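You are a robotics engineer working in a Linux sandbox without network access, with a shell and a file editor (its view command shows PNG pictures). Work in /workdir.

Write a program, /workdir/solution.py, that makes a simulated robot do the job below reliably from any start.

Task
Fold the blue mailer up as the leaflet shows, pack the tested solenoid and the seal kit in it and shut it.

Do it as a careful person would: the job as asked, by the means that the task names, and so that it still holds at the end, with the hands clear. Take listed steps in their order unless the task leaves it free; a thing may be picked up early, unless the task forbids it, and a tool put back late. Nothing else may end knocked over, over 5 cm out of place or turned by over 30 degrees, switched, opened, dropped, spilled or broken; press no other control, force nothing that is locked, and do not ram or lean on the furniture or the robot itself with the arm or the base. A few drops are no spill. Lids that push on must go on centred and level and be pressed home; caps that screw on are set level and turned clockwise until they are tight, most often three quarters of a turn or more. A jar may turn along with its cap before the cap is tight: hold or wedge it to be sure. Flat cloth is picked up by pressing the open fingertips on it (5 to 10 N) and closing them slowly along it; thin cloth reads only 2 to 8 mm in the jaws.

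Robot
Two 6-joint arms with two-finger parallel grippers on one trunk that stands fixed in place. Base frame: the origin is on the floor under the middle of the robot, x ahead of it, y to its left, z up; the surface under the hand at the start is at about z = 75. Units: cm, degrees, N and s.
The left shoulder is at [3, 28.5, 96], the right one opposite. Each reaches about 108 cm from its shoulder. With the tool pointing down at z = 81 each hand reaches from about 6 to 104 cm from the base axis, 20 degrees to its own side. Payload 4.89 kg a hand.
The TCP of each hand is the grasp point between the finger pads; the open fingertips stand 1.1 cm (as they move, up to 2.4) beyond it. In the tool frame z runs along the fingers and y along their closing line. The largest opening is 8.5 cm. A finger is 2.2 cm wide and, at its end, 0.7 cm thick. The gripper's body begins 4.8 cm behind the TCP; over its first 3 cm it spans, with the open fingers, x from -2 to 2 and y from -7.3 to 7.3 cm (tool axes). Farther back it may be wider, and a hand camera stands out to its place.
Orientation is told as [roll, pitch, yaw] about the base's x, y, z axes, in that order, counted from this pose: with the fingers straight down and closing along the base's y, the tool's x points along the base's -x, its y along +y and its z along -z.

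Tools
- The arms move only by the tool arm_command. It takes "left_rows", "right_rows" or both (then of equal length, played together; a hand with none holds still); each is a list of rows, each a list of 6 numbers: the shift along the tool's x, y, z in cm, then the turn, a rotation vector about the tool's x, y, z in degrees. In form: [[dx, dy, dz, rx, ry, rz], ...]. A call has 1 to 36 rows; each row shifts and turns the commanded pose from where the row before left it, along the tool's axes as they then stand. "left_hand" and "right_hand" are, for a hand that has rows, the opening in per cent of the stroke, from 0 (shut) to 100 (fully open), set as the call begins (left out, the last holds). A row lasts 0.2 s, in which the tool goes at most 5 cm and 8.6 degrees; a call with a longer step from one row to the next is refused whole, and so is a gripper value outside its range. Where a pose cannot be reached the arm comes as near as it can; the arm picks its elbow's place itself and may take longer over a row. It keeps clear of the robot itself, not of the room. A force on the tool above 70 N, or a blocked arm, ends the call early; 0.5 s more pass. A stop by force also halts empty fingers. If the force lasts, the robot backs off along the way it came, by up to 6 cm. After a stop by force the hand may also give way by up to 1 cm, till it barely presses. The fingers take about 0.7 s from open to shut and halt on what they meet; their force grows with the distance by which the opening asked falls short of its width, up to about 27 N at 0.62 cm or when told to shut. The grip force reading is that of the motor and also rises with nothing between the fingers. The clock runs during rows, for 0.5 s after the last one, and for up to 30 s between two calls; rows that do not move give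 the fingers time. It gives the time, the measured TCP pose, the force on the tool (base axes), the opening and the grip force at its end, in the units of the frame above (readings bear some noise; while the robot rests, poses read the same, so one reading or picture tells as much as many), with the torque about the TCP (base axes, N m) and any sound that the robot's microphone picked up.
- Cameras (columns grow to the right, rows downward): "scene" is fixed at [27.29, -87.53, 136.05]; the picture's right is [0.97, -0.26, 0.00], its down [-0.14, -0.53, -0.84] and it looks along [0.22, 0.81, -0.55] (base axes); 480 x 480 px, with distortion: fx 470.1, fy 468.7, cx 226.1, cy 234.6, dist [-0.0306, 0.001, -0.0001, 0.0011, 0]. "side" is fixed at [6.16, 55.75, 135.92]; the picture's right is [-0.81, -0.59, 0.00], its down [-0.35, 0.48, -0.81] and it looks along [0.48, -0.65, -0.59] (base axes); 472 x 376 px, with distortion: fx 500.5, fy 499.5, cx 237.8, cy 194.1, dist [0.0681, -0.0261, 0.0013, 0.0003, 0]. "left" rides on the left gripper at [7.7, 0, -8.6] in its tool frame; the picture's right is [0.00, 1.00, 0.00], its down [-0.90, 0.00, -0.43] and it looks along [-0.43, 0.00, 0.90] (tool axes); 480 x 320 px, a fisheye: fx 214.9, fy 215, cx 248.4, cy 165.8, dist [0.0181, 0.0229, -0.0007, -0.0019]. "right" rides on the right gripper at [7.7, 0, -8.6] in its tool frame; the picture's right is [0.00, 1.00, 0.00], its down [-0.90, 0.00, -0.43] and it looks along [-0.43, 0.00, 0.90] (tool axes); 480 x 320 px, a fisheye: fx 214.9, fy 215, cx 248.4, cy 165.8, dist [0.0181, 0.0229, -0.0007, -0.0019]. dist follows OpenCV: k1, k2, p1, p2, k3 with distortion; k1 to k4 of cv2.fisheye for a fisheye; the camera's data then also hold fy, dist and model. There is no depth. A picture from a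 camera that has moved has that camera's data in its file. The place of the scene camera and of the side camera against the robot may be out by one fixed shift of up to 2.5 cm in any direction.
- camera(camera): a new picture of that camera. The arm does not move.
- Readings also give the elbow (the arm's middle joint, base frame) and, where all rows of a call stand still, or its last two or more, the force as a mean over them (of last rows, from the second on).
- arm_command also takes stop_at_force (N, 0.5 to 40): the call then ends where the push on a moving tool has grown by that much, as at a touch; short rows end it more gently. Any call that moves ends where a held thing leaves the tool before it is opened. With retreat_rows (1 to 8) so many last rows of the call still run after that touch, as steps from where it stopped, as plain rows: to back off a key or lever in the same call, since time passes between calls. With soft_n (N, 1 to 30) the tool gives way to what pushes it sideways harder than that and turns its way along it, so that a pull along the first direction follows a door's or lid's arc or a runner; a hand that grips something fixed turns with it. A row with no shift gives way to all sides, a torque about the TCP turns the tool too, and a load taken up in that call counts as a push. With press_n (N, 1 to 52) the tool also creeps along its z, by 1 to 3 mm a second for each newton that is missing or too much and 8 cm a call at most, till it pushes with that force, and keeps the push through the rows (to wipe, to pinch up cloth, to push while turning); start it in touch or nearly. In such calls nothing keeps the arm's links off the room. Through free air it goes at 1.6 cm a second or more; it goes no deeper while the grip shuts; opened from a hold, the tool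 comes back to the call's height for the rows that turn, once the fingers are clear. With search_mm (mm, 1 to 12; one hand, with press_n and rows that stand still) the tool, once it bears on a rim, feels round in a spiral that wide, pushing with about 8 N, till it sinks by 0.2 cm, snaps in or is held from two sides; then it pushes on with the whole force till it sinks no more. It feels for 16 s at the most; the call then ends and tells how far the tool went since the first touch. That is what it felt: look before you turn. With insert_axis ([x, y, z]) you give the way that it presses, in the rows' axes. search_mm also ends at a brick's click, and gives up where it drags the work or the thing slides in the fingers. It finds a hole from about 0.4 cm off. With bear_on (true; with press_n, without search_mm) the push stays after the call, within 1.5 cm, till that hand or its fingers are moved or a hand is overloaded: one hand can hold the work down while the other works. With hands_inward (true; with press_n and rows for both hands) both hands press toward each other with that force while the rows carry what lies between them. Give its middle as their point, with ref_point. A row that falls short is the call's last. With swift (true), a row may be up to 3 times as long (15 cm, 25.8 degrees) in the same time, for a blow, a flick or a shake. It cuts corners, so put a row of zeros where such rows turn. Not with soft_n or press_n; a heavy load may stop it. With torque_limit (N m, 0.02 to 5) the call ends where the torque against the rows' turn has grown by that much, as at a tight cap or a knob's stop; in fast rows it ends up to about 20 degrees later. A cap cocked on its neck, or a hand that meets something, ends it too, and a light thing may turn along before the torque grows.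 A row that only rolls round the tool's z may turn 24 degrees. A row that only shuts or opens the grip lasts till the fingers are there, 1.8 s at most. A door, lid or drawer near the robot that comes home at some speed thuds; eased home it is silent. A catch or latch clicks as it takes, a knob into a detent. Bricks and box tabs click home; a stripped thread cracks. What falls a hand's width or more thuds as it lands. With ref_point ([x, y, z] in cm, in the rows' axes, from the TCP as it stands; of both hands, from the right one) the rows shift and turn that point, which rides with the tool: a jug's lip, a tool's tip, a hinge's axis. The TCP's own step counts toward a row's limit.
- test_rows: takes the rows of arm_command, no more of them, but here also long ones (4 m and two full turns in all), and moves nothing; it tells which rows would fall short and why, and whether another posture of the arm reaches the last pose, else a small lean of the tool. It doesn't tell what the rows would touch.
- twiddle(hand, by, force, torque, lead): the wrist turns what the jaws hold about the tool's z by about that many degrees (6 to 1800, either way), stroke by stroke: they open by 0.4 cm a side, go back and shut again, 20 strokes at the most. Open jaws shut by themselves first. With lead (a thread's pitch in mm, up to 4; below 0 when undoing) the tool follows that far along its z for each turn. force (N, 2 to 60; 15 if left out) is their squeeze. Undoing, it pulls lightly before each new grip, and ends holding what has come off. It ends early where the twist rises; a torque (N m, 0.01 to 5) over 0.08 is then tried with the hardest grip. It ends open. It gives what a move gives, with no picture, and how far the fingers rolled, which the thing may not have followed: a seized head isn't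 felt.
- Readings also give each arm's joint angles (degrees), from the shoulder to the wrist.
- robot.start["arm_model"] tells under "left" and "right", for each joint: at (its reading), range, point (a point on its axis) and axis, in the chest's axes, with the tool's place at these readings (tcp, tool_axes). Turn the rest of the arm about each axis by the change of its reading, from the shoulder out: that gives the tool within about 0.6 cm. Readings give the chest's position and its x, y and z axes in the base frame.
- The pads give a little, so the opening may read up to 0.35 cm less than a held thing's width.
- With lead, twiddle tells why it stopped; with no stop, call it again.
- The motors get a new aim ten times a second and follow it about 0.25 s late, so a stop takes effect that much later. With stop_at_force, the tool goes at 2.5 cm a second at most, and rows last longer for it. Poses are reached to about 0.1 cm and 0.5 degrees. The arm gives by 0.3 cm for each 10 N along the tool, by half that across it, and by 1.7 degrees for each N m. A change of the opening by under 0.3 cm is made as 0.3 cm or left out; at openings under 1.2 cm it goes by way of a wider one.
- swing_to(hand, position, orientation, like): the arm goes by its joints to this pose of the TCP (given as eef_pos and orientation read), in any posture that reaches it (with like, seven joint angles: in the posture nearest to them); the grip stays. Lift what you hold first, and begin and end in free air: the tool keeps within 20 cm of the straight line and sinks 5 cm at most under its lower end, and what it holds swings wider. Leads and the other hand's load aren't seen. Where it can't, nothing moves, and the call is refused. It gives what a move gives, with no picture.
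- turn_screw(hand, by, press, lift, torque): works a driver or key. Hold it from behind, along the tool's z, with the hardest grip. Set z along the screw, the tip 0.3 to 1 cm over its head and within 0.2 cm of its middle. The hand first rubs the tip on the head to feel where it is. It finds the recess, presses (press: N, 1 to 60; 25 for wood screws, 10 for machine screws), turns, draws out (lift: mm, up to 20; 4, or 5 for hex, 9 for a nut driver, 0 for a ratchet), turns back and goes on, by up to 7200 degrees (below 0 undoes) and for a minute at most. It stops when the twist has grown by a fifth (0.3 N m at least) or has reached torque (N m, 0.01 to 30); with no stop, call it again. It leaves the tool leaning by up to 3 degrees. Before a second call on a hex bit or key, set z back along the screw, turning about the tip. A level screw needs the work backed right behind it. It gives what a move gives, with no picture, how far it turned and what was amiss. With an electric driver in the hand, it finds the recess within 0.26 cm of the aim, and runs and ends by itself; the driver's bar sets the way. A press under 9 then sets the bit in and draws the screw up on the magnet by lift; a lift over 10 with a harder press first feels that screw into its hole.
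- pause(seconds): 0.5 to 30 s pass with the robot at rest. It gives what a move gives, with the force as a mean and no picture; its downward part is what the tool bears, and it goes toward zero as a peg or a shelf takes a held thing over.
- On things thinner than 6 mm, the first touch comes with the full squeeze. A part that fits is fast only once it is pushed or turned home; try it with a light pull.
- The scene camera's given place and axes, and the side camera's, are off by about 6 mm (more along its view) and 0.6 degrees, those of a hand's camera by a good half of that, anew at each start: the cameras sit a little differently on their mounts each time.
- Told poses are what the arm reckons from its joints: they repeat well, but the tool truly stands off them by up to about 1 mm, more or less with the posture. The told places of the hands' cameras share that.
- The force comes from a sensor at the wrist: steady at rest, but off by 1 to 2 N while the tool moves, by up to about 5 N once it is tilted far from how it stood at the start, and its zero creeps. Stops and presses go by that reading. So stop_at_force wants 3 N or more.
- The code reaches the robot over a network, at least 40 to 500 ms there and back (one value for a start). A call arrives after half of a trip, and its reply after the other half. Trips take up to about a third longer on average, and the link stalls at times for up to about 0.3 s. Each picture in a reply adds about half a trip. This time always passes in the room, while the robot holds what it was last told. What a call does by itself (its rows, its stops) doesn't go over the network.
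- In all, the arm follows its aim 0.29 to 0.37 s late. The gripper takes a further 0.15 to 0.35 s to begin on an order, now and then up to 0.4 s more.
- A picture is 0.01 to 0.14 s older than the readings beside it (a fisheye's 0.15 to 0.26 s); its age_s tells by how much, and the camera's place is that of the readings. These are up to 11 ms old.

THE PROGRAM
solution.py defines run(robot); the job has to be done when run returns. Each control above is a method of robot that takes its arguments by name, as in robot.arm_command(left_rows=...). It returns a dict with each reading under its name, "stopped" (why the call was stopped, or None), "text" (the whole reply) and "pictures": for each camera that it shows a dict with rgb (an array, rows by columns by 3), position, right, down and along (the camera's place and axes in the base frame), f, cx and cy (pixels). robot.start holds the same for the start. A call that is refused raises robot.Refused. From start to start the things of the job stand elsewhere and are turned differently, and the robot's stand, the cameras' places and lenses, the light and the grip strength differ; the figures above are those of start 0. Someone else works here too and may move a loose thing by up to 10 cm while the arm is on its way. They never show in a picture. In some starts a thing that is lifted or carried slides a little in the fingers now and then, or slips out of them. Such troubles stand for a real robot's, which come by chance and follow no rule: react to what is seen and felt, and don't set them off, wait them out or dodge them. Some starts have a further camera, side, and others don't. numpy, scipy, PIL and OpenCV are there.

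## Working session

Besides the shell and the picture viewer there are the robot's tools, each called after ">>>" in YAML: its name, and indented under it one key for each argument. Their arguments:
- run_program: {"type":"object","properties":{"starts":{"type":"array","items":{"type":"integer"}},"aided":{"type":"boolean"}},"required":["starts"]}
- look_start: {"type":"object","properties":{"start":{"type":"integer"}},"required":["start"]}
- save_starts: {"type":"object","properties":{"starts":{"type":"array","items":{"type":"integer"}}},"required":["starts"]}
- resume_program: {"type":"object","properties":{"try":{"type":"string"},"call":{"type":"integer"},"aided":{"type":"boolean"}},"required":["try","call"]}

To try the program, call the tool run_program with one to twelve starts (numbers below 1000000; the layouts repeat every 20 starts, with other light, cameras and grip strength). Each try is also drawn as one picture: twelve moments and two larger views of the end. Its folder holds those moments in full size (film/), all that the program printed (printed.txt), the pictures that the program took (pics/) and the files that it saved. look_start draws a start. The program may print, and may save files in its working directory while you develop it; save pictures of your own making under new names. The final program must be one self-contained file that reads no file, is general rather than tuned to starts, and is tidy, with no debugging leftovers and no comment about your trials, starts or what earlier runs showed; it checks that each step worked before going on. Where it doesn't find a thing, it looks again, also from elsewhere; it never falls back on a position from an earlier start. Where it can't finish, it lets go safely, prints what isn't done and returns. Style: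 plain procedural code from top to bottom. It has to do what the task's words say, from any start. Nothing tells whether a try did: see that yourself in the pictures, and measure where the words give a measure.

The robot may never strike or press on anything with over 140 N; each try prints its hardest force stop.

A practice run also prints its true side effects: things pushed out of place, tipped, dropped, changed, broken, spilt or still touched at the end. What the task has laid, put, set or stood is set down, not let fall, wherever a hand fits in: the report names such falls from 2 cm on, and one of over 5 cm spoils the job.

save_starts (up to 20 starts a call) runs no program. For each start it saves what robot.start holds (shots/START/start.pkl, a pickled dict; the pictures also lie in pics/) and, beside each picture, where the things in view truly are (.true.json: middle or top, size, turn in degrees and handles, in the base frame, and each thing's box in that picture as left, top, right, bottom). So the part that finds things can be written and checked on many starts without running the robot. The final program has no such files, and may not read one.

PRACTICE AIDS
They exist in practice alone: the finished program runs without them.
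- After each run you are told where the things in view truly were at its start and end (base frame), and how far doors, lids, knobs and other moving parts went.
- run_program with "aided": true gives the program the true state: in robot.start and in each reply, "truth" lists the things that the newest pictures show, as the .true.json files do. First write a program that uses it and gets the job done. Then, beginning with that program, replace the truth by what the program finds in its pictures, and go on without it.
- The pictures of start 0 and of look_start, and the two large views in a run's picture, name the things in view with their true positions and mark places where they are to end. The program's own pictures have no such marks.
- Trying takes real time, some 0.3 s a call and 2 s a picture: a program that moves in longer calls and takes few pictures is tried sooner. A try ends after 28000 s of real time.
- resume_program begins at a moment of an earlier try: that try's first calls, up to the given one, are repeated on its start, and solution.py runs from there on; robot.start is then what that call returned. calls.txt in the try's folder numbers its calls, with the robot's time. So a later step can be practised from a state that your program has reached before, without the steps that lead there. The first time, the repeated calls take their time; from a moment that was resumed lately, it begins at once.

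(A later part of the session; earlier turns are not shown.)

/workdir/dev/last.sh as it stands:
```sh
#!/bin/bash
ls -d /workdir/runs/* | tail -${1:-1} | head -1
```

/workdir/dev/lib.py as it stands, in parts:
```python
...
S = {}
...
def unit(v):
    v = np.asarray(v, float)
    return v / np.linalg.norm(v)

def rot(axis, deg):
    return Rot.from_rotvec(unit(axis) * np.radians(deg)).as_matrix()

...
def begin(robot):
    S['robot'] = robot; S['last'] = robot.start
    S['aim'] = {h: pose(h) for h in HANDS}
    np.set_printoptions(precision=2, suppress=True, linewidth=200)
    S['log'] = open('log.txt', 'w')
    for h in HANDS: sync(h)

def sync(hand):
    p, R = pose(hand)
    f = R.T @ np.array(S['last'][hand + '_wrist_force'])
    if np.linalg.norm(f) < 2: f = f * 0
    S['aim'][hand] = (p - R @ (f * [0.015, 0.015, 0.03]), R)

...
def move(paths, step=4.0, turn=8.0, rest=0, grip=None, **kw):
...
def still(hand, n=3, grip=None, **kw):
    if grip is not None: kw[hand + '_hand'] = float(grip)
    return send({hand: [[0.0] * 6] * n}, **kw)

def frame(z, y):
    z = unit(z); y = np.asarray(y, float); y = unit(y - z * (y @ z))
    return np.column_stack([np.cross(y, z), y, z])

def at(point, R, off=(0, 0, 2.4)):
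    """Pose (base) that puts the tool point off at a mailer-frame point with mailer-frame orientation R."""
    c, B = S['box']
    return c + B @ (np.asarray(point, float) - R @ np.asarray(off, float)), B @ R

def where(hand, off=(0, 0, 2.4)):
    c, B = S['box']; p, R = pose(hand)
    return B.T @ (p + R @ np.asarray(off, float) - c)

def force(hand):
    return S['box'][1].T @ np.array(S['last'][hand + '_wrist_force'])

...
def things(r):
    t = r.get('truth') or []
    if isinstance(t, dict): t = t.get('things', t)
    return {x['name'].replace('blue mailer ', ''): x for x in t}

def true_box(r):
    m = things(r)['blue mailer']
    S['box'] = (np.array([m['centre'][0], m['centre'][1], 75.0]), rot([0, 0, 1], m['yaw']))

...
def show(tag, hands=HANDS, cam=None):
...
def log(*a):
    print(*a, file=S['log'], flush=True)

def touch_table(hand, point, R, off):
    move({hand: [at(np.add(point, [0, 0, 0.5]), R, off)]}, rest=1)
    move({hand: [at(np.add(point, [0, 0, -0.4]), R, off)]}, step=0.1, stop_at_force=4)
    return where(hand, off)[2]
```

>>> run_program:
  starts: [14]
  aided: true

```text
start 14: the program ran to its end; ended at 144 s after 26 calls; force stops 0; side effects: post box is still touched; picture: runs/009_start14/film.png
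truly, at the start (base frame, cm): blue mailer middle [53.2, -4.6, 75.1], turned -94.0 degrees; tested solenoid middle [44.4, 29.2, 76.2], turned -102.0 degrees; blue mailer inside top [53.6, -4.6, 75.3], turned -94.0 degrees; seal kit middle [63.7, -27.4, 75.9], turned 180.0 degrees; red spool middle [53.5, -45.1, 77.6], turned -90.0 degrees; gold spool middle [53.5, -49.7, 77.5], turned -90.0 degrees; blue mailer left inner wall middle [54.5, 15.1, 75.1], turned to 0.0 degrees (shut 90.0, open 0.0); black spool middle [53.5, -54.3, 77.4], turned -90.0 degrees; blue mailer left wall top middle [54.3, 11.5, 75.1], turned to 0.0 degrees (shut 90.0, open 0.0); blue mailer left outer wall middle [54.0, 8.0, 75.1], turned to -0.0 degrees (shut 90.0, open 0.0); blue spring middle [46.0, -45.1, 76.7], turned -90.0 degrees; blue mailer left front ear middle [45.2, 7.4, 75.1], turned to -0.0 degrees (shut 90.0, open 0.0); blue mailer right inner wall middle [52.0, -24.3, 75.1], turned to 0.0 degrees (shut 90.0, open 0.0); blue mailer left back ear middle [62.7, 6.3, 75.1], turned to 0.0 degrees (shut 90.0, open 0.0); silver spool middle [53.5, -58.9, 77.3], turned -90.0 degrees; green spring middle [46.0, -49.7, 76.6], turned -90.0 degrees
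truly, at the end (base frame, cm): blue mailer middle [53.2, -4.6, 75.1], turned -94.0 degrees; tested solenoid middle [44.4, 29.2, 76.2], turned -102.0 degrees; blue mailer inside top [53.6, -4.6, 75.3], turned -94.0 degrees; seal kit middle [63.7, -27.4, 75.9], turned 180.0 degrees; blue mailer front wall middle [44.3, -4.0, 75.1], turned to 0.0 degrees (shut 90.0, open 0.0); blue mailer back wall middle [62.1, -5.1, 75.1], turned to 0.0 degrees (shut 90.0, open 0.0); blue mailer left front ear middle [45.2, 7.5, 75.2], turned to -0.0 degrees (shut 90.0, open 0.0); blue mailer right outer wall middle [52.4, -17.1, 75.2], turned to 0.0 degrees (shut 90.0, open 0.0); blue mailer right back ear middle [61.2, -16.6, 75.2], turned to 0.0 degrees (shut 90.0, open 0.0); blue mailer right front ear middle [43.7, -15.5, 75.2], turned to 0.0 degrees (shut 90.0, open 0.0); blue mailer right wall top middle [52.1, -20.7, 75.2], turned to -0.0 degrees (shut 90.0, open 0.0); blue mailer left outer wall middle [54.0, 8.0, 75.2], turned to 0.0 degrees (shut 90.0, open 0.0); blue mailer left back ear middle [62.7, 6.4, 75.2], turned to 0.0 degrees (shut 90.0, open 0.0); blue mailer lid middle [70.8, -5.7, 75.2], turned to -0.0 degrees (shut 90.0, open 0.0); blue mailer left wall top middle [54.2, 11.6, 75.2], turned to -0.0 degrees (shut 90.0, open 0.0); blue mailer right inner wall middle [51.9, -24.2, 75.2], turned to -0.0 degrees (shut 90.0, open 0.0)
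truly, parts that move: blue mailer left inner wall turns from 90 (shut) to 0 (open) degrees: 0 at the start, 0 to 0 on the way, -0 at the end; blue mailer left wall top turns from 90 (shut) to 0 (open) degrees: 0 at the start, 0 to 0 on the way, -0 at the end; blue mailer left outer wall turns from 90 (shut) to 0 (open) degrees: -0 at the start, -0 to -0 on the way, 0 at the end; blue mailer left front ear turns from 90 (shut) to 0 (open) degrees: -0 at the start, -0 to -0 on the way, -0 at the end; blue mailer right inner wall turns from 90 (shut) to 0 (open) degrees: 0 at the start, 0 to 0 on the way, -0 at the end; blue mailer left back ear turns from 90 (shut) to 0 (open) degrees: 0 at the start, 0 to 0 on the way, 0 at the end; blue mailer back wall turns from 90 (shut) to 0 (open) degrees: -0 at the start, -0 to -0 on the way, 0 at the end; blue mailer right outer wall turns from 90 (shut) to 0 (open) degrees: -0 at the start, -0 to -0 on the way, 0 at the end
```

```bash
cd /workdir; d=$(dev/last.sh); cat $d/log.txt | tail -22
```

```text
#1 above | l [ -2.87 -14.05  10.12] F[ 0.4 -0.1  1. ] w0.0 | r [2.02 0.98 0.25] F[-0.4 -1.4 -1.5] w8.53  ||   box [53.2, -4.6, 75.1] -94
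#2 press | l [ -2.87 -14.07  10.14] F[ 0.4 -0.3  0.7] w0.0 | r [ 2.03  0.67 -0.53] F[ 2.5  4.  25.5] w8.55  ||   box [53.2, -4.6, 75.1] -94
0.1169835935525043
#5 up | l [ -2.78 -13.98   0.34] F[-0.3 -0.5  0.3] w0.0 | r [ 2.02  0.66 -0.53] F[ 2.3  3.9 25.6] w8.55  ||   box [53.2, -4.6, 75.1] -94
#6 edge | l [ -2.73 -12.64   0.28] F[ 0.5 -2.3  2.1] w0.0 | r [ 2.02  0.66 -0.53] F[ 2.2  4.1 25.3] w8.55  ||   box [53.2, -4.6, 75.1] -94
[ -3.4  -11.52   0.19]
#8 30 | l [ -2.79 -11.71   3.09] F[ 0.3 -0.6  0.2] w0.0 | r [ 2.02  0.65 -0.53] F[ 2.   3.8 25.6] w8.55  ||   box [53.2, -4.6, 75.1] -94
#9 60 | l [-2.78 -9.69  5.22] F[-0.1 -1.1  1.3] w0.0 | r [ 2.02  0.65 -0.53] F[ 2.   3.8 25.6] w8.55  ||   box [53.2, -4.6, 75.1] -94
#10 rel | l [ -2.82 -14.15   3.02] F[ 0.4 -0.4  0.9] w0.0 | r [ 2.01  0.64 -0.53] F[ 2.   3.6 25.6] w8.55  ||   box [53.2, -4.6, 75.1] -94
#11 rel10 | l [ -2.82 -14.15   3.02] F[ 0.6 -0.3  0.9] w0.0 | r [ 2.    0.62 -0.53] F[ 1.6  3.1 25.8] w8.55  ||   box [53.2, -4.6, 75.1] -94
#12 push75 | l [-2.78 -8.21  5.17] F[-0.2 -1.5  0.1] w0.0 | r [ 2.    0.62 -0.53] F[ 1.6  3.  25.6] w8.55  ||   box [53.2, -4.6, 75.1] -94
#13 rel | l [ -2.79 -11.52   2.04] F[-0.2 -0.3  0.5] w0.0 | r [ 1.99  0.62 -0.53] F[ 1.6  3.1 25.6] w8.55  ||   box [53.2, -4.6, 75.1] -94
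#14 push90 | l [-2.75 -6.93  5.34] F[ 0.4 -0.6  0.7] w0.0 | r [ 1.99  0.61 -0.54] F[ 1.3  3.1 25.8] w8.55  ||   box [53.2, -4.6, 75.1] -94
#15 rel | l [ -2.73 -11.52   2.03] F[-0.4 -0.6  1. ] w0.0 | r [ 1.99  0.61 -0.54] F[ 1.2  2.8 25.6] w8.55  ||   box [53.2, -4.6, 75.1] -94
#16 push105 | l [-2.76 -5.55  5.15] F[ 0.  -0.7  0.8] w0.0 | r [ 1.96  0.6  -0.55] F[ 1.2  2.8 25.9] w8.55  ||   box [53.2, -4.6, 75.1] -94
#17 rel | l [ -2.78 -11.5    2.05] F[ 0.1 -0.5  0.6] w0.0 | r [ 1.96  0.59 -0.55] F[ 1.1  2.6 25.6] w8.55  ||   box [53.2, -4.6, 75.1] -94
#18 push120 | l [-2.72 -4.41  4.66] F[ 0.2 -0.9  0.8] w0.0 | r [ 1.96  0.59 -0.55] F[ 0.9  2.4 25.5] w8.55  ||   box [53.2, -4.6, 75.1] -94
#19 rel | l [ -2.77 -11.46   1.99] F[0.1 0.  1. ] w0.0 | r [ 1.95  0.59 -0.55] F[ 0.8  2.4 25.6] w8.55  ||   box [53.2, -4.6, 75.1] -94
#20 push135 | l [-2.8  -3.34  3.87] F[ 0.4 -0.4  0.8] w0.0 | r [ 1.95  0.58 -0.55] F[ 0.7  2.4 25.7] w8.55  ||   box [53.2, -4.6, 75.1] -94
#21 rel | l [ -2.81 -11.45   1.99] F[ 0.3 -0.4  0.8] w0.0 | r [ 1.95  0.58 -0.55] F[ 0.8  2.2 25.6] w8.61  ||   box [53.2, -4.6, 75.1] -94
#21 rel30 | l [ -2.81 -11.45   2.  ] F[ 0.1 -0.4  0.8] w0.0 | r [ 1.94  0.57 -0.55] F[ 0.1  1.8 25.7] w8.61  ||   box [53.2, -4.6, 75.1] -94
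#21 rel60 | l [ -2.81 -11.45   2.  ] F[ 0.2 -0.5  0.8] w0.0 | r [ 1.94  0.55 -0.56] F[ 0.3  1.7 25.6] w8.61  ||   box [53.2, -4.6, 75.1] -94
```

```bash
cd /workdir; cat > dev/x2.py <<'EOF'
def run(robot):
    begin(robot); true_box(robot.start)
    # probe the finger shape on the bare table
    for g in (0,100):
      for tz in [(0,0),(15,0),(30,0),(45,0),(60,0),(0,15),(0,30),(0,45),(0,60),(0,-20),(25,25)]:
        if g==100 and tz[0]>30: continue
        R=rot([0,1,0],tz[0])@rot([1,0,0],tz[1])@frame([0,0,-1],[-1,0,0])
        n=-R.T@[0,0,1.]
        pts=np.array([[sx*1.1,sy*(0.7 if g==0 else 4.95),2.4 if g==0 else 1.1] for sx in(-1,1) for sy in(-1,1)])
        off=pts[np.argmax(pts@n)]
        P=np.array([-23,14,0.]) if g==0 else np.array([-25,16,0.])
        move({'left':[at(P+[0,0,6],R,off),at(P+[0,0,1.2],R,off)]},grip={'left':g},rest=2)
        move({'left':[at(P+[0,0,-0.6],R,off)]},step=0.1,stop_at_force=4)
        log(g,tz,'n',n,'support',round(where('left',(0,0,0))[2],3),'model',round(off@n,3),force('left'))
        move({'left':[at(P+[0,0,6],R,off)]})
    Rr=frame([0,-0.45,-1],[-1,0,0])
    Rl=frame([0.3,-0.02,-1],[-1,0,0])
    O=(0,0,1.1); C=(-1.1,0.7,2.4)
    move({'right':[at([2,1.5,1.5],Rr,O)],'left':[at([-3.5,-12.9,10],Rl,C)]},grip={'left':0,'right':100},rest=2); show('above')
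    r=still('right',10,press_n=25,bear_on=True); show('press')
    z=touch_table('left',[-3.5,-12.9,0],Rl,C); log(z)
    move({'left':[at([-3.5,-12.9,z+0.1],Rl,C)]},rest=2); show('up')
    move({'left':[at([-3.5,-11.5,z+0.1],Rl,C)]},step=0.1,stop_at_force=6); show('edge',cam='left')
    p=where('left',C); L=-5.65-p[1]; log(p)
    if L<6: return
    def arc(a,r): a=np.radians(a); return at([-3.5,-5.65-r*np.cos(a)-0.15*np.sin(a),z+0.1+r*np.sin(a)],Rl,C)
    move({'left':[arc(a,L-0.25) for a in range(0,31,3)]},rest=2); show('30')
    move({'left':[arc(a,L-0.2) for a in range(33,61,3)]},rest=2); show('60')
    move({'left':[arc(50,L),arc(20,L+2)]},rest=2); show('rel')
    robot.pause(seconds=10); still('left'); show('rel10')
    for A in (75,90,105,120,135):
        move({'left':[arc(20,5)]+[arc(a,5) for a in range(25,A+1,5)]},rest=3); show('push%d'%A,['left'])
        move({'left':[arc(a,5) for a in range(A,19,-5)]},rest=2); show('rel',['left'])
    S['last']=robot.pause(seconds=30); show('rel30')
    S['last']=robot.pause(seconds=30); show('rel60',cam='left scene')
EOF
cat dev/lib.py dev/x2.py > solution.py
```

```text
(no output)
```

>>> run_program:
  starts: [14]
  aided: true

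```text
start 14: the program ran to its end; ended at 291 s after 86 calls; force stops 0; side effects: post box is still touched; picture: runs/010_start14/film.png
truly, at the start (base frame, cm): blue mailer middle [53.2, -4.6, 75.1], turned -94.0 degrees; tested solenoid middle [44.4, 29.2, 76.2], turned -102.0 degrees; blue mailer inside top [53.6, -4.6, 75.3], turned -94.0 degrees; seal kit middle [63.7, -27.4, 75.9], turned 180.0 degrees; red spool middle [53.5, -45.1, 77.6], turned -90.0 degrees; gold spool middle [53.5, -49.7, 77.5], turned -90.0 degrees; blue mailer left inner wall middle [54.5, 15.1, 75.1], turned to 0.0 degrees (shut 90.0, open 0.0); black spool middle [53.5, -54.3, 77.4], turned -90.0 degrees; blue mailer left wall top middle [54.3, 11.5, 75.1], turned to 0.0 degrees (shut 90.0, open 0.0); blue mailer left outer wall middle [54.0, 8.0, 75.1], turned to -0.0 degrees (shut 90.0, open 0.0); blue spring middle [46.0, -45.1, 76.7], turned -90.0 degrees; blue mailer left front ear middle [45.2, 7.4, 75.1], turned to -0.0 degrees (shut 90.0, open 0.0); blue mailer right inner wall middle [52.0, -24.3, 75.1], turned to 0.0 degrees (shut 90.0, open 0.0); blue mailer left back ear middle [62.7, 6.3, 75.1], turned to 0.0 degrees (shut 90.0, open 0.0); silver spool middle [53.5, -58.9, 77.3], turned -90.0 degrees; green spring middle [46.0, -49.7, 76.6], turned -90.0 degrees
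truly, at the end (base frame, cm): blue mailer middle [53.2, -4.6, 75.1], turned -94.0 degrees; tested solenoid middle [44.7, 29.2, 76.2], turned -99.0 degrees; blue mailer inside top [53.6, -4.6, 75.3], turned -94.0 degrees; seal kit middle [63.7, -27.4, 75.9], turned 180.0 degrees; blue mailer front wall middle [44.3, -4.0, 75.2], turned to 0.0 degrees (shut 90.0, open 0.0); blue mailer back wall middle [62.1, -5.1, 75.1], turned to 0.0 degrees (shut 90.0, open 0.0); blue mailer left front ear middle [45.2, 7.5, 75.2], turned to -0.0 degrees (shut 90.0, open 0.0); blue mailer right outer wall middle [52.4, -17.1, 75.2], turned to 0.0 degrees (shut 90.0, open 0.0); blue mailer right back ear middle [61.2, -16.6, 75.2], turned to 0.0 degrees (shut 90.0, open 0.0); blue mailer right front ear middle [43.7, -15.5, 75.2], turned to 0.0 degrees (shut 90.0, open 0.0); blue mailer right wall top middle [52.1, -20.7, 75.2], turned to -0.0 degrees (shut 90.0, open 0.0); blue mailer left outer wall middle [54.0, 8.0, 75.2], turned to 0.0 degrees (shut 90.0, open 0.0); blue mailer left back ear middle [62.7, 6.4, 75.2], turned to 0.0 degrees (shut 90.0, open 0.0); blue mailer lid middle [70.8, -5.7, 75.2], turned to -0.0 degrees (shut 90.0, open 0.0); blue mailer left wall top middle [54.2, 11.6, 75.2], turned to -0.0 degrees (shut 90.0, open 0.0); blue mailer right inner wall middle [51.9, -24.2, 75.2], turned to -0.0 degrees (shut 90.0, open 0.0)
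truly, parts that move: blue mailer left inner wall turns from 90 (shut) to 0 (open) degrees: 0 at the start, 0 to 0 on the way, -0 at the end; blue mailer left wall top turns from 90 (shut) to 0 (open) degrees: 0 at the start, 0 to 0 on the way, -0 at the end; blue mailer left outer wall turns from 90 (shut) to 0 (open) degrees: -0 at the start, -0 to -0 on the way, 0 at the end; blue mailer left front ear turns from 90 (shut) to 0 (open) degrees: -0 at the start, -0 to -0 on the way, -0 at the end; blue mailer right inner wall turns from 90 (shut) to 0 (open) degrees: 0 at the start, 0 to 0 on the way, -0 at the end; blue mailer left back ear turns from 90 (shut) to 0 (open) degrees: 0 at the start, 0 to 0 on the way, 0 at the end; blue mailer left lid wing turns from 90 (shut) to 0 (open) degrees: 0 at the start, 0 to 0 on the way, 0 at the end; blue mailer back wall turns from 90 (shut) to 0 (open) degrees: -0 at the start, -0 to -0 on the way, 0 at the end
```

```bash
cd /workdir; d=$(dev/last.sh); cat $d/log.txt | cut -c1-200
```

```text
0 (0, 0) n [0. 0. 1.] support 2.39 model 2.4 [ 0.08 -1.1   0.8 ]
0 (15, 0) n [ 0.   -0.26  0.97] support 2.4 model 2.499 [0.46 0.53 0.5 ]
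0 (30, 0) n [ 0.   -0.5   0.87] support 2.29 model 2.428 [-0.43  0.37  0.2 ]
0 (45, 0) n [ 0.   -0.71  0.71] support 2.01 model 2.192 [-0.77  0.95  0.5 ]
0 (60, 0) n [ 0.   -0.87  0.5 ] support 2.12 model 1.806 [-0.78 -0.36  1.4 ]
0 (0, 15) n [0.26 0.   0.97] support 2.59 model 2.603 [-0.2  -0.01  1.4 ]
0 (0, 30) n [0.5  0.   0.87] support 2.61 model 2.628 [0.  0.  1.4]
0 (0, 45) n [0.71 0.   0.71] support 2.46 model 2.475 [-0.97 -0.47  1.8 ]
0 (0, 60) n [0.87 0.   0.5 ] support 5.84 model 2.153 [-0.5  -1.44  0.6 ]
0 (0, -20) n [-0.34  0.    0.94] support 2.61 model 2.631 [0.68 0.35 0.6 ]
0 (25, 25) n [ 0.38 -0.42  0.82] support 2.56 model 2.689 [-0.62  0.26  1.2 ]
100 (0, 0) n [0. 0. 1.] support 1.07 model 1.1 [-0.78 -0.26  1.  ]
100 (15, 0) n [ 0.   -0.26  0.97] support 2.2 model 2.344 [-0.8  -0.06  1.6 ]
100 (30, 0) n [ 0.   -0.5   0.87] support 3.3 model 3.428 [-0.78  1.05  0.9 ]
100 (0, 15) n [0.26 0.   0.97] support 1.33 model 1.347 [ 0.14 -0.59  1.3 ]
100 (0, 30) n [0.5  0.   0.87] support 1.48 model 1.503 [-0.38 -0.33  1.6 ]
100 (0, 45) n [0.71 0.   0.71] support 1.55 model 1.556 [-0.33 -1.03  2.6 ]
100 (0, 60) n [0.87 0.   0.5 ] support 5.61 model 1.503 [-1.75 -0.72  1.  ]
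100 (0, -20) n [-0.34  0.    0.94] support 1.38 model 1.41 [-0.08 -0.31  0.8 ]
100 (25, 25) n [ 0.38 -0.42  0.82] support 3.28 model 3.417 [-1.46 -0.6   1.8 ]
#61 above | l [ -2.91 -14.1   10.15] F[ 0.3 -0.7  0.3] w0.0 | r [1.97 0.98 0.27] F[-0.5 -1.1 -1.6] w8.53  ||   box [53.2, -4.6, 75.1] -94
#62 press | l [ -2.9  -14.13  10.16] F[ 0.4 -0.7  0.6] w0.0 | r [ 1.96  0.7  -0.56] F[ 2.8  3.8 25.8] w8.55  ||   box [53.2, -4.6, 75.1] -94
-0.10244441610065279
#65 up | l [ -2.71 -14.01   0.25] F[-0.3 -0.7  0.4] w0.0 | r [ 1.95  0.69 -0.56] F[ 2.7  3.6 25.8] w8.55  ||   box [53.2, -4.6, 75.1] -94
#66 edge | l [ -2.79 -13.26   0.2 ] F[ 0.1 -0.4  0.2] w0.0 | r [ 1.94  0.68 -0.56] F[ 2.8  3.5 25.6] w8.55 STOP stopped in row 12 (left hand): the force on the tool changed by as muc  ||   box [53.2, 
[ -3.46 -12.16  -0.03]
#68 30 | l [ -2.86 -12.19   3.34] F[ 0.2 -0.8  0. ] w0.0 | r [ 1.94  0.68 -0.56] F[ 2.5  3.5 25.6] w8.55  ||   box [53.2, -4.6, 75.1] -94
#69 60 | l [ -2.84 -10.06   5.69] F[ 0.4 -1.4  0.6] w0.0 | r [ 1.93  0.68 -0.56] F[ 2.2  3.3 25.8] w8.55  ||   box [53.2, -4.6, 75.1] -94
#70 rel | l [ -2.85 -14.78   3.08] F[0.5 0.1 0.2] w0.0 | r [ 1.93  0.68 -0.56] F[ 2.3  3.6 25.9] w8.55  ||   box [53.2, -4.6, 75.1] -94
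#71 rel10 | l [ -2.85 -14.78   3.08] F[ 0.5 -0.2  0.1] w0.0 | r [ 1.92  0.66 -0.56] F[ 1.8  2.9 25.8] w8.61  ||   box [53.2, -4.6, 75.1] -94
#72 push75 | l [-2.88 -8.11  5.04] F[ 0.  -0.6  0.5] w0.0  ||   box [53.2, -4.6, 75.1] -94
#73 rel | l [ -2.9  -11.46   1.91] F[ 0.6 -0.3  0.3] w0.0  ||   box [53.2, -4.6, 75.1] -94
#74 push90 | l [-2.91 -6.86  5.22] F[ 0.4 -0.7  0.6] w0.0  ||   box [53.2, -4.6, 75.1] -94
#75 rel | l [ -2.85 -11.45   1.88] F[-0.3  0.2  0.1] w0.0  ||   box [53.2, -4.6, 75.1] -94
#76 push105 | l [-2.89 -5.58  5.02] F[ 0.2 -0.4 -0.4] w0.0  ||   box [53.2, -4.6, 75.1] -94
#77 rel | l [ -2.86 -11.43   1.88] F[-0.1 -0.   0.7] w0.0  ||   box [53.2, -4.6, 75.1] -94
#78 push120 | l [-2.87 -4.36  4.58] F[ 0.4 -0.2  1. ] w0.0  ||   box [53.2, -4.6, 75.1] -94
#79 rel | l [ -2.87 -11.41   1.93] F[-0.1 -0.2  0.7] w0.0  ||   box [53.2, -4.6, 75.1] -94
#80 push135 | l [-2.82 -3.27  3.8 ] F[ 0.4 -0.7  1. ] w0.0  ||   box [53.2, -4.6, 75.1] -94
#81 rel | l [ -2.82 -11.42   1.89] F[ 0.4 -0.6  0.6] w0.0  ||   box [53.2, -4.6, 75.1] -94
#81 rel30 | l [ -2.83 -11.42   1.89] F[ 0.7 -0.4  0.7] w0.0 | r [ 1.86  0.59 -0.54] F[ 0.3  1.7 25.7] w8.61  ||   box [53.2, -4.6, 75.1] -94
#81 rel60 | l [ -2.83 -11.42   1.89] F[ 0.7 -0.3  0.5] w0.0 | r [ 1.86  0.58 -0.54] F[ 0.2  1.5 25.8] w8.61  ||   box [53.2, -4.6, 75.1] -94
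```

```bash
cd /workdir; cat > dev/x2.py <<'EOF'
def run(robot):
    begin(robot); true_box(robot.start)
    Rr=frame([0,-0.45,-1],[-1,0,0])
    Rl=frame([0.3,-0.02,-1],[-1,0,0])
    O=(0,0,1.1); C=(-1.1,0.4,2.4)
    move({'right':[at([2,1.5,1.5],Rr,O)],'left':[at([-3.5,-12.9,10],Rl,C)]},grip={'left':0,'right':100},rest=2); show('above')
    r=still('right',10,press_n=25,bear_on=True); show('press')
    z=touch_table('left',[-3.5,-12.9,0],Rl,C); log(z)
    move({'left':[at([-3.5,-12.9,z+0.1],Rl,C)]},rest=2); show('up')
    move({'left':[at([-3.5,-11.5,z+0.1],Rl,C)]},step=0.1,stop_at_force=6); show('edge',cam='left')
    p=where('left',C); L=-5.65-p[1]; log(p)
    if L<6: return
    def arc(a,r): a=np.radians(a); return at([-3.5,-5.65-r*np.cos(a)-0.15*np.sin(a),z+0.1+r*np.sin(a)],Rl,C)
    move({'left':[arc(0,L-0.25)]},rest=2); show('preload',['left'])
    move({'left':[arc(a,L-0.25) for a in range(0,11,1)]},rest=2); show('10',['left'])
    move({'left':[arc(a,L-0.25) for a in range(12,31,3)]},rest=2); show('30',['left'])
    if things(S['last'])['front wall']['now']<10: return
    move({'left':[arc(a,L-0.2) for a in range(33,61,3)]},rest=2); show('60')
    move({'left':[arc(50,L),arc(20,L+2)]},rest=2); show('rel')
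    robot.pause(seconds=10); still('left'); show('rel10')
    for A in (75,90,105,120,135):
        move({'left':[arc(20,5)]+[arc(a,5) for a in range(25,A+1,5)]},rest=3); show('push%d'%A,['left'])
        move({'left':[arc(a,5) for a in range(A,19,-5)]},rest=2); show('rel',['left'])
    S['last']=robot.pause(seconds=30); show('rel30')
    S['last']=robot.pause(seconds=30); show('rel60',cam='left scene')
EOF
cat dev/lib.py dev/x2.py > solution.py
```

```text
(no output)
```

>>> run_program:
  starts: [14]
  aided: true

```text
start 14: the program ran to its end; ended at 21 s after 10 calls; force stops 0; side effects: post box is still touched; picture: runs/011_start14/film.png
truly, at the start (base frame, cm): blue mailer middle [53.2, -4.6, 75.1], turned -94.0 degrees; tested solenoid middle [44.4, 29.2, 76.2], turned -102.0 degrees; blue mailer inside top [53.6, -4.6, 75.3], turned -94.0 degrees; seal kit middle [63.7, -27.4, 75.9], turned 180.0 degrees; red spool middle [53.5, -45.1, 77.6], turned -90.0 degrees; gold spool middle [53.5, -49.7, 77.5], turned -90.0 degrees; blue mailer left inner wall middle [54.5, 15.1, 75.1], turned to 0.0 degrees (shut 90.0, open 0.0); black spool middle [53.5, -54.3, 77.4], turned -90.0 degrees; blue mailer left wall top middle [54.3, 11.5, 75.1], turned to 0.0 degrees (shut 90.0, open 0.0); blue mailer left outer wall middle [54.0, 8.0, 75.1], turned to -0.0 degrees (shut 90.0, open 0.0); blue spring middle [46.0, -45.1, 76.7], turned -90.0 degrees; blue mailer left front ear middle [45.2, 7.4, 75.1], turned to -0.0 degrees (shut 90.0, open 0.0); blue mailer right inner wall middle [52.0, -24.3, 75.1], turned to 0.0 degrees (shut 90.0, open 0.0); blue mailer left back ear middle [62.7, 6.3, 75.1], turned to 0.0 degrees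 (shut 90.0, open 0.0); silver spool middle [53.5, -58.9, 77.3], turned -90.0 degrees; green spring middle [46.0, -49.7, 76.6], turned -90.0 degrees
truly, at the end (base frame, cm): blue mailer middle [53.2, -4.6, 75.1], turned -94.0 degrees; tested solenoid middle [44.4, 29.2, 76.2], turned -102.0 degrees; blue mailer inside top [53.6, -4.6, 75.3], turned -94.0 degrees; seal kit middle [63.7, -27.4, 75.9], turned 180.0 degrees; blue mailer front wall middle [44.4, -4.0, 75.1], turned to 0.0 degrees (shut 90.0, open 0.0); blue mailer back wall middle [62.1, -5.2, 75.1], turned to 0.0 degrees (shut 90.0, open 0.0); blue mailer left front ear middle [45.2, 7.5, 75.2], turned to 0.0 degrees (shut 90.0, open 0.0); blue mailer right outer wall middle [52.4, -17.2, 75.1], turned to 0.0 degrees (shut 90.0, open 0.0); blue mailer right back ear middle [61.2, -16.6, 75.2], turned to 0.0 degrees (shut 90.0, open 0.0); blue mailer right front ear middle [43.8, -15.5, 75.2], turned to 0.0 degrees (shut 90.0, open 0.0); blue mailer right wall top middle [52.2, -20.7, 75.2], turned to -0.0 degrees (shut 90.0, open 0.0); blue mailer left outer wall middle [54.0, 8.0, 75.1], turned to 0.0 degrees (shut 90.0, open 0.0); blue mailer left back ear middle [62.7, 6.3, 75.2], turned to 0.0 degrees (shut 90.0, open 0.0); blue mailer lid middle [70.8, -5.7, 75.2], turned to -0.0 degrees (shut 90.0, open 0.0); blue mailer right inner wall middle [52.0, -24.3, 75.2], turned to -0.0 degrees (shut 90.0, open 0.0); blue mailer left wall top middle [54.3, 11.6, 75.2], turned to -0.0 degrees (shut 90.0, open 0.0)
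truly, parts that move: blue mailer left inner wall turns from 90 (shut) to 0 (open) degrees: 0 at the start, 0 to 0 on the way, 0 at the end; blue mailer left wall top turns from 90 (shut) to 0 (open) degrees: 0 at the start, 0 to 0 on the way, -0 at the end; blue mailer left outer wall turns from 90 (shut) to 0 (open) degrees: -0 at the start, -0 to -0 on the way, 0 at the end; blue mailer left front ear turns from 90 (shut) to 0 (open) degrees: -0 at the start, -0 to -0 on the way, 0 at the end; blue mailer right inner wall turns from 90 (shut) to 0 (open) degrees: 0 at the start, 0 to 0 on the way, -0 at the end; blue mailer left back ear turns from 90 (shut) to 0 (open) degrees: 0 at the start, 0 to 0 on the way, 0 at the end; blue mailer back wall turns from 90 (shut) to 0 (open) degrees: -0 at the start, -0 to -0 on the way, 0 at the end; blue mailer right outer wall turns from 90 (shut) to 0 (open) degrees: -0 at the start, -0 to -0 on the way, 0 at the end
```

```bash
cd /workdir; d=$(dev/last.sh); cat $d/log.txt | cut -c1-200
```

```text
#1 above | l [ -3.19 -13.97  10.19] F[0.5 0.1 1. ] w0.0 | r [1.96 1.01 0.28] F[-0.6 -1.1 -1.4] w8.53  ||   box [53.2, -4.6, 75.1] -94
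#2 press | l [ -3.18 -13.99  10.21] F[ 0.5 -0.1  0.7] w0.0 | r [ 1.98  0.68 -0.53] F[ 2.5  3.8 25.7] w8.55  ||   box [53.2, -4.6, 75.1] -94
-0.004390563203088504
#5 up | l [ -3.14 -13.97   0.25] F[ 0.4 -0.2 -0.1] w0.0 | r [ 1.98  0.68 -0.53] F[ 2.4  3.6 25.8] w8.55  ||   box [53.2, -4.6, 75.1] -94
#6 edge | l [ -3.09 -13.22   0.19] F[ 0.4 -1.2  0.3] w0.0 | r [ 1.98  0.67 -0.53] F[ 2.1  3.5 25.8] w8.55 STOP stopped in row 11 (left hand): the force on the tool changed by as muc  ||   box [53.2, -
[ -3.47 -12.12   0.06]
#8 preload | l [ -3.1  -13.22   0.21] F[ 1.6 -5.2  1.2] w0.0  ||   box [53.2, -4.6, 75.1] -94
#9 10 | l [ -3.11 -13.14   1.12] F[-0.5 -4.8 -0.8] w0.0  || FW=8  box [53.2, -4.6, 75.1] -94
#10 30 | l [ -3.12 -12.21   3.3 ] F[ 0.2 -0.5  1.2] w0.0  ||   box [53.2, -4.6, 75.1] -94
```

```bash
cd /workdir; sed -i 's/L-0.25/L-0.55/g; s/L-0.2)/L-0.45)/; s/press_n=25/press_n=35/' dev/x2.py; cat dev/lib.py dev/x2.py > solution.py
```

```text
(no output)
```

>>> run_program:
  starts: [14]
  aided: true

```text
start 14: the program ran to its end; ended at 147 s after 28 calls; force stops 0; side effects: post box is still touched; picture: runs/012_start14/film.png
truly, at the start (base frame, cm): blue mailer middle [53.2, -4.6, 75.1], turned -94.0 degrees; tested solenoid middle [44.4, 29.2, 76.2], turned -102.0 degrees; blue mailer inside top [53.6, -4.6, 75.3], turned -94.0 degrees; seal kit middle [63.7, -27.4, 75.9], turned 180.0 degrees; red spool middle [53.5, -45.1, 77.6], turned -90.0 degrees; gold spool middle [53.5, -49.7, 77.5], turned -90.0 degrees; blue mailer left inner wall middle [54.5, 15.1, 75.1], turned to 0.0 degrees (shut 90.0, open 0.0); black spool middle [53.5, -54.3, 77.4], turned -90.0 degrees; blue mailer left wall top middle [54.3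, 11.5, 75.1], turned to 0.0 degrees (shut 90.0, open 0.0); blue mailer left outer wall middle [54.0, 8.0, 75.1], turned to -0.0 degrees (shut 90.0, open 0.0); blue spring middle [46.0, -45.1, 76.7], turned -90.0 degrees; blue mailer left front ear middle [45.2, 7.4, 75.1], turned to -0.0 degrees (shut 90.0, open 0.0); blue mailer right inner wall middle [52.0, -24.3, 75.1], turned to 0.0 degrees (shut 90.0, open 0.0); blue mailer left back ear middle [62.7, 6.3, 75.1], turned to 0.0 degrees (shut 90.0, open 0.0); silver spool middle [53.5, -58.9, 77.3], turned -90.0 degrees; green spring middle [46.0, -49.7, 76.6], turned -90.0 degrees
truly, at the end (base frame, cm): blue mailer middle [53.3, -4.5, 75.1], turned -95.0 degrees; tested solenoid middle [44.4, 29.2, 76.2], turned -102.0 degrees; blue mailer inside top [53.7, -4.6, 75.3], turned -95.0 degrees; seal kit middle [63.7, -27.4, 75.9], turned 180.0 degrees; blue mailer front wall middle [46.6, -4.0, 78.2], turned to 70.7 degrees (shut 90.0, open 0.0); blue mailer back wall middle [62.2, -5.3, 75.2], turned to 0.1 degrees (shut 90.0, open 0.0); blue mailer left front ear middle [47.6, 7.5, 78.1], turned to -0.1 degrees (shut 90.0, open 0.0); blue mailer right outer wall middle [52.2, -17.1, 75.2], turned to 0.1 degrees (shut 90.0, open 0.0); blue mailer right back ear middle [61.0, -16.8, 75.2], turned to 0.2 degrees (shut 90.0, open 0.0); blue mailer right front ear middle [45.6, -15.4, 78.1], turned to -0.2 degrees (shut 90.0, open 0.0); blue mailer right wall top middle [51.9, -20.7, 75.2], turned to -0.1 degrees (shut 90.0, open 0.0); blue mailer left outer wall middle [54.4, 8.0, 75.2], turned to 0.1 degrees (shut 90.0, open 0.0); blue mailer left back ear middle [63.0, 6.2, 75.2], turned to 0.3 degrees (shut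 90.0, open 0.0); blue mailer lid middle [70.9, -6.1, 75.2], turned to -0.1 degrees (shut 90.0, open 0.0); blue mailer left wall top middle [54.7, 11.6, 75.2], turned to -0.1 degrees (shut 90.0, open 0.0); blue mailer right inner wall middle [51.6, -24.2, 75.2], turned to -0.1 degrees (shut 90.0, open 0.0)
truly, parts that move: blue mailer left inner wall turns from 90 (shut) to 0 (open) degrees: 0 at the start, -0.1 to 0 on the way, -0.1 at the end; blue mailer left wall top turns from 90 (shut) to 0 (open) degrees: 0 at the start, -0.1 to 0 on the way, -0.1 at the end; blue mailer left outer wall turns from 90 (shut) to 0 (open) degrees: -0 at the start, -0 to 0.7 on the way, 0.1 at the end; blue mailer left front ear turns from 90 (shut) to 0 (open) degrees: -0 at the start, -0.1 to -0 on the way, -0.1 at the end; blue mailer right inner wall turns from 90 (shut) to 0 (open) degrees: 0 at the start, -0.1 to 0 on the way, -0.1 at the end; blue mailer left back ear turns from 90 (shut) to 0 (open) degrees: 0 at the start, 0 to 0.3 on the way, 0.3 at the end; blue mailer back wall turns from 90 (shut) to 0 (open) degrees: -0 at the start, -0 to 0.1 on the way, 0.1 at the end; blue mailer right outer wall turns from 90 (shut) to 0 (open) degrees: -0 at the start, -0 to 0.4 on the way, 0.1 at the end
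```

```bash
cd /workdir; d=$(dev/last.sh); cat $d/log.txt | cut -c1-200 | tail -n +6
```

```text
[ -3.5  -12.14   0.03]
#8 preload | l [ -3.11 -13.23   0.19] F[ -2.1 -14.2   1.5] w0.0  ||   box [53.2, -4.6, 75.1] -94
#9 10 | l [ -3.12 -13.12   1.11] F[ -2.3 -13.2  -0.2] w0.0  || FW=8  box [53.2, -4.6, 75.1] -94
#10 30 | l [ -3.13 -12.42   3.19] F[ -1.1 -14.4   3.3] w0.0  || FW=28  box [53.2, -4.6, 75.1] -94
#11 60 | l [ -3.15 -10.12   5.66] F[-2.  -8.4  6.8] w0.0 | r [ 1.96  0.68 -0.56] F[ 1.7  7.7 34.1] w8.55  || FW=58  box [53.2, -4.6, 75.1] -94
#12 rel | l [ -3.08 -14.73   3.16] F[ 0.  -0.4  0.6] w0.0 | r [ 1.96  0.68 -0.56] F[ 1.5  6.9 34.8] w8.55  || FW=26  box [53.2, -4.6, 75.1] -94
#13 rel10 | l [ -3.09 -14.74   3.17] F[-0.2 -0.2  0.7] w0.0 | r [ 1.96  0.64 -0.56] F[ 1.2  6.4 34.8] w8.55  || FW=26  box [53.2, -4.6, 75.1] -94
#14 push75 | l [-3.07 -8.23  4.97] F[ 1.4 -3.7  0.2] w0.0  || FW=75 LOW=1  box [53.5, -4.6, 75.1] -95
#15 rel | l [ -3.12 -11.45   2.  ] F[-0.  -2.6  1.3] w0.0  || FW=41 LOW=1  box [53.5, -4.6, 75.1] -95
#16 push90 | l [-3.09 -6.9   5.29] F[ 0.3 -3.   0.3] w0.0  || FW=88 LOW=1  box [53.5, -4.6, 75.1] -95
#17 rel | l [ -3.11 -11.45   1.94] F[ 0.5 -0.3  0.8] w0.0  || FW=44 LOW=1  box [53.4, -4.6, 75.1] -95
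#18 push105 | l [-3.07 -5.62  5.14] F[ 0.1 -3.5  2.7] w0.0  || FW=102 LOW=1  box [53.4, -4.6, 75.1] -95
#19 rel | l [ -3.04 -11.48   1.96] F[-0.1 -0.3  0.2] w0.0  || FW=52 LOW=1  box [53.4, -4.6, 75.1] -95
#20 push120 | l [-3.08 -4.37  4.67] F[ 1.9 -3.3  3. ] w0.0  || FW=117 LOW=1  box [53.4, -4.6, 75.1] -95
#21 rel | l [ -3.08 -11.48   1.97] F[ 0.3 -0.6  0.8] w0.0  || FW=61 LOW=1  box [53.4, -4.6, 75.1] -95
#22 push135 | l [-3.1  -3.24  3.86] F[ 0.3 -2.6  2.7] w0.0  || FW=134  box [53.4, -4.6, 75.1] -95
#23 rel | l [ -3.09 -11.5    1.95] F[0.3 0.1 0.3] w0.0  || FW=71  box [53.4, -4.6, 75.1] -95
#23 rel30 | l [ -3.1  -11.5    1.96] F[ 0.1 -0.2  0.5] w0.0 | r [ 1.96  0.55 -0.63] F[ 1.   3.6 35.3] w8.68  || FW=71  box [53.3, -4.6, 75.1] -95
#23 rel60 | l [ -3.1  -11.5    1.96] F[ 0.2 -0.1  0.4] w0.0 | r [ 1.96  0.51 -0.64] F[ 0.7  2.8 35.6] w8.68  || FW=71  box [53.3, -4.5, 75.1] -95
```

```bash
cd /workdir; cat > dev/stages.py <<'EOF'

U, V, Z = np.eye(3)
ALONG_U = frame(-Z, -U)
SIDE = {'left': -1, 'right': 1}
OTHER = {'left': 'right', 'right': 'left'}

def along_v(hand):
    return rot(Z, 90 * SIDE[hand]) @ ALONG_U

def lean(R, to_u=0.0, to_v=0.0):
    up = unit([np.tan(np.radians(to_u)), np.tan(np.radians(to_v)), 1.0])
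    axis = np.cross(Z, up)
    return R if np.linalg.norm(axis) < 1e-9 else rot(axis, np.degrees(np.arccos(up[2]))) @ R

def reach(width):
    return np.sqrt(5.7 ** 2 - (width / 2 - 0.53) ** 2) - 3.27

def corner(R, direction, width=0.0):
    d = R.T @ direction
    return np.array([1.1 * np.sign(np.round(d[0], 3)), (width / 2 + 0.43) * np.sign(np.round(d[1], 3)), reach(width)])

def percent(width):
    return float(np.clip(width / 8.52 * 100, 0, 100))

def go(hand, point, R, off=(0, 0, 2.4), width=None, **kw):
    return move({hand: [at(point, R, off)]}, grip=None if width is None else {hand: percent(width)}, **kw)

def rise(hand, z, **kw):
    p, R = S['aim'][hand]
    return move({hand: [(np.array([p[0], p[1], max(p[2], S['box'][0][2] + z)]), R)]}, **kw)

def shift(hand, d, **kw):
    p, R = S['aim'][hand]
    return move({hand: [(p + S['box'][1] @ np.asarray(d, float), R)]}, **kw)

def hold(hand, point, R, width, push=30, height=10):
    off = corner(R, -Z, width)
    go(hand, [*point, height], R, off, width=width)
    go(hand, [*point, 0.8], R, off, rest=1)
    go(hand, [*point, -0.3], R, off, step=0.15, stop_at_force=5)
    still(hand, 5, press_n=push, bear_on=True)

def let_go(hand, height=12):
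    sync(hand)
    shift(hand, [0, 0, 1.5], step=0.5)
    rise(hand, height, rest=1)
    sync(hand)

def swing(hinge, out, angle, radius, side=0.0):
    a = np.radians(angle)
    return np.asarray(hinge, float) + radius * (np.cos(a) * out + np.sin(a) * Z) + side * (np.cos(a) * Z - np.sin(a) * out)

def flip_up(hand, hinge, out, length, R, top, preload=12):
    hinge = np.array([*hinge, 0.15])
    off = corner(R, -out * 0.5 - Z * 0.5)
    off[0] = 1.1 * np.sign((R.T @ -out)[0])
    start = hinge + out * (length + 0.9)
    go(hand, [*start[:2], 4], R, off, width=0)
    go(hand, [*start[:2], 0.5], R, off, rest=1)
    go(hand, [*start[:2], -0.5], R, off, step=0.1, stop_at_force=4)
    floor = where(hand, off)[2]
    go(hand, [*start[:2], floor + 0.07], R, off, rest=2)
    zero = force(hand)
    log('floor', floor, where(hand, off))
    go(hand, [*(start - out * 1.8)[:2], floor + 0.07], R, off, step=0.1, stop_at_force=8)
    radius = (where(hand, off) - hinge) @ out
    log('edge', where(hand, off), radius)
    radius -= 0.3
    for _ in range(4):
        go(hand, [*(hinge + out * radius)[:2], floor + 0.07], R, off, rest=2)
        push = (force(hand) - zero) @ out
        log('push', push, radius)
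        if push > preload - 2: break
        radius -= min(0.3, (preload - push) / 28)
    base = hinge + Z * floor
    arc = lambda a: at(swing(base, out, a, radius, -0.08), R, off)
    move({hand: [arc(a) for a in [1, 2, 3, 4, 6, 8, 10, 12, 15, 18, 21, 24, 27, 30]]}, rest=2); show('30', [hand])
    if top > 60:
        move({hand: [arc(a) for a in np.arange(33, 60.1, 3)]}, rest=2); show('60', [hand])
    move({hand: [arc(a) for a in np.arange(63 if top > 60 else 33, top + 0.1, 3)]}, rest=2); show('top', [hand])
    move({hand: [at(swing(base, out, top - 3, length + 0.1), R, off), at(swing(base, out, top - 12, length + 1.5), R, off)]}, step=0.4, rest=2); show('released', [hand])
EOF
cat > dev/x3.py <<'EOF'
def run(robot):
    begin(robot); true_box(robot.start)
    hold('right',(4,1),lean(ALONG_U,0,-20),6); show('hold')
    flip_up('left',(-2,23.11),V,5.8,lean(ALONG_U,0,-1),90)
    show('flipped',cam='left')
    # grip the tuck flap
    R=lean(along_v('left'),0,20)
    go('left',[-2,27,10],R,width=5.5)
    go('left',[-2,27.0,2.2],R,off=(0,0,2.0),rest=2); show('over',['left'],cam='left')
    h=np.array([-2,23.11,0.15])
    go('left',swing(h,V,70,2.6),R,width=0,step=0.5,rest=4); show('gripped',['left'],cam='left')
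    b=np.array([-2,5.67,0.15])
    def P(a):
        ab=np.interp(a,[0,60,130],[70,80,115]); R=lean(along_v('left'),0,90-ab)
        return at(swing(swing(b,V,a,17.35),V,ab,2.6),R)
    for a0,a1 in ((0,30),(30,60),(60,90)):
        move({'left':[P(a) for a in range(a0+3,a1+1,3)]},rest=2); show('up%d'%a1,cam='left' if a1==30 else 'scene side' if a1==90 else None)
EOF
cat dev/lib.py dev/stages.py dev/x3.py > solution.py
```

```text
(no output)
```

>>> run_program:
  starts: [14]
  aided: true

```text
start 14: the program ran to its end; ended at 53 s after 27 calls; force stops 0; side effects: post box is still touched; picture: runs/013_start14/film.png
truly, at the start (base frame, cm): blue mailer middle [53.2, -4.6, 75.1], turned -94.0 degrees; tested solenoid middle [44.4, 29.2, 76.2], turned -102.0 degrees; blue mailer inside top [53.6, -4.6, 75.3], turned -94.0 degrees; seal kit middle [63.7, -27.4, 75.9], turned 180.0 degrees; red spool middle [53.5, -45.1, 77.6], turned -90.0 degrees; gold spool middle [53.5, -49.7, 77.5], turned -90.0 degrees; blue mailer left inner wall middle [54.5, 15.1, 75.1], turned to 0.0 degrees (shut 90.0, open 0.0); black spool middle [53.5, -54.3, 77.4], turned -90.0 degrees; blue mailer left wall top middle [54.3, 11.5, 75.1], turned to 0.0 degrees (shut 90.0, open 0.0); blue mailer left outer wall middle [54.0, 8.0, 75.1], turned to -0.0 degrees (shut 90.0, open 0.0); blue spring middle [46.0, -45.1, 76.7], turned -90.0 degrees; blue mailer left front ear middle [45.2, 7.4, 75.1], turned to -0.0 degrees (shut 90.0, open 0.0); blue mailer right inner wall middle [52.0, -24.3, 75.1], turned to 0.0 degrees (shut 90.0, open 0.0); blue mailer left back ear middle [62.7, 6.3, 75.1], turned to 0.0 degrees (shut 90.0, open 0.0); silver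 spool middle [53.5, -58.9, 77.3], turned -90.0 degrees; green spring middle [46.0, -49.7, 76.6], turned -90.0 degrees
truly, at the end (base frame, cm): blue mailer middle [53.4, -4.6, 75.1], turned -93.0 degrees; tested solenoid middle [44.4, 29.2, 76.2], turned -102.0 degrees; blue mailer inside top [53.8, -4.6, 75.3], turned -93.0 degrees; seal kit middle [63.7, -27.4, 75.9], turned 180.0 degrees; blue mailer back wall middle [62.3, -5.0, 75.2], turned to 0.2 degrees (shut 90.0, open 0.0); blue mailer right outer wall middle [52.8, -17.2, 75.2], turned to 0.0 degrees (shut 90.0, open 0.0); blue mailer right back ear middle [61.6, -16.5, 75.2], turned to 0.0 degrees (shut 90.0, open 0.0); blue mailer front wall middle [44.5, -4.2, 75.2], turned to 0.1 degrees (shut 90.0, open 0.0); blue mailer right wall top middle [52.6, -20.7, 75.2], turned to -0.0 degrees (shut 90.0, open 0.0); blue mailer right front ear middle [44.1, -15.7, 75.2], turned to 0.0 degrees (shut 90.0, open 0.0); blue mailer right inner wall middle [52.4, -24.3, 75.2], turned to -0.0 degrees (shut 90.0, open 0.0); blue mailer lid middle [71.0, -5.4, 75.2], turned to -0.3 degrees (shut 90.0, open 0.0); blue mailer left outer wall middle [54.0, 8.0, 75.2], turned to 0.2 degrees (shut 90.0, open 0.0); blue mailer left back ear middle [62.7, 6.5, 75.2], turned to 0.0 degrees (shut 90.0, open 0.0); blue mailer right lid wing middle [70.5, -16.0, 75.2], turned to 0.0 degrees (shut 90.0, open 0.0); blue mailer left front ear middle [45.2, 7.3, 75.2], turned to -0.0 degrees (shut 90.0, open 0.0)
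truly, parts that move: blue mailer left inner wall turns from 90 (shut) to 0 (open) degrees: 0 at the start, 0 to 0 on the way, 0 at the end; blue mailer left wall top turns from 90 (shut) to 0 (open) degrees: 0 at the start, 0 to 0 on the way, 0 at the end; blue mailer left outer wall turns from 90 (shut) to 0 (open) degrees: -0 at the start, -0 to 0.2 on the way, 0.2 at the end; blue mailer left front ear turns from 90 (shut) to 0 (open) degrees: -0 at the start, -0 to -0 on the way, -0 at the end; blue mailer right inner wall turns from 90 (shut) to 0 (open) degrees: 0 at the start, 0 to 0 on the way, -0 at the end; blue mailer left back ear turns from 90 (shut) to 0 (open) degrees: 0 at the start, 0 to 0 on the way, 0 at the end; blue mailer back wall turns from 90 (shut) to 0 (open) degrees: -0 at the start, -0 to 0.2 on the way, 0.2 at the end; blue mailer right outer wall turns from 90 (shut) to 0 (open) degrees: -0 at the start, -0 to -0 on the way, 0 at the end
```

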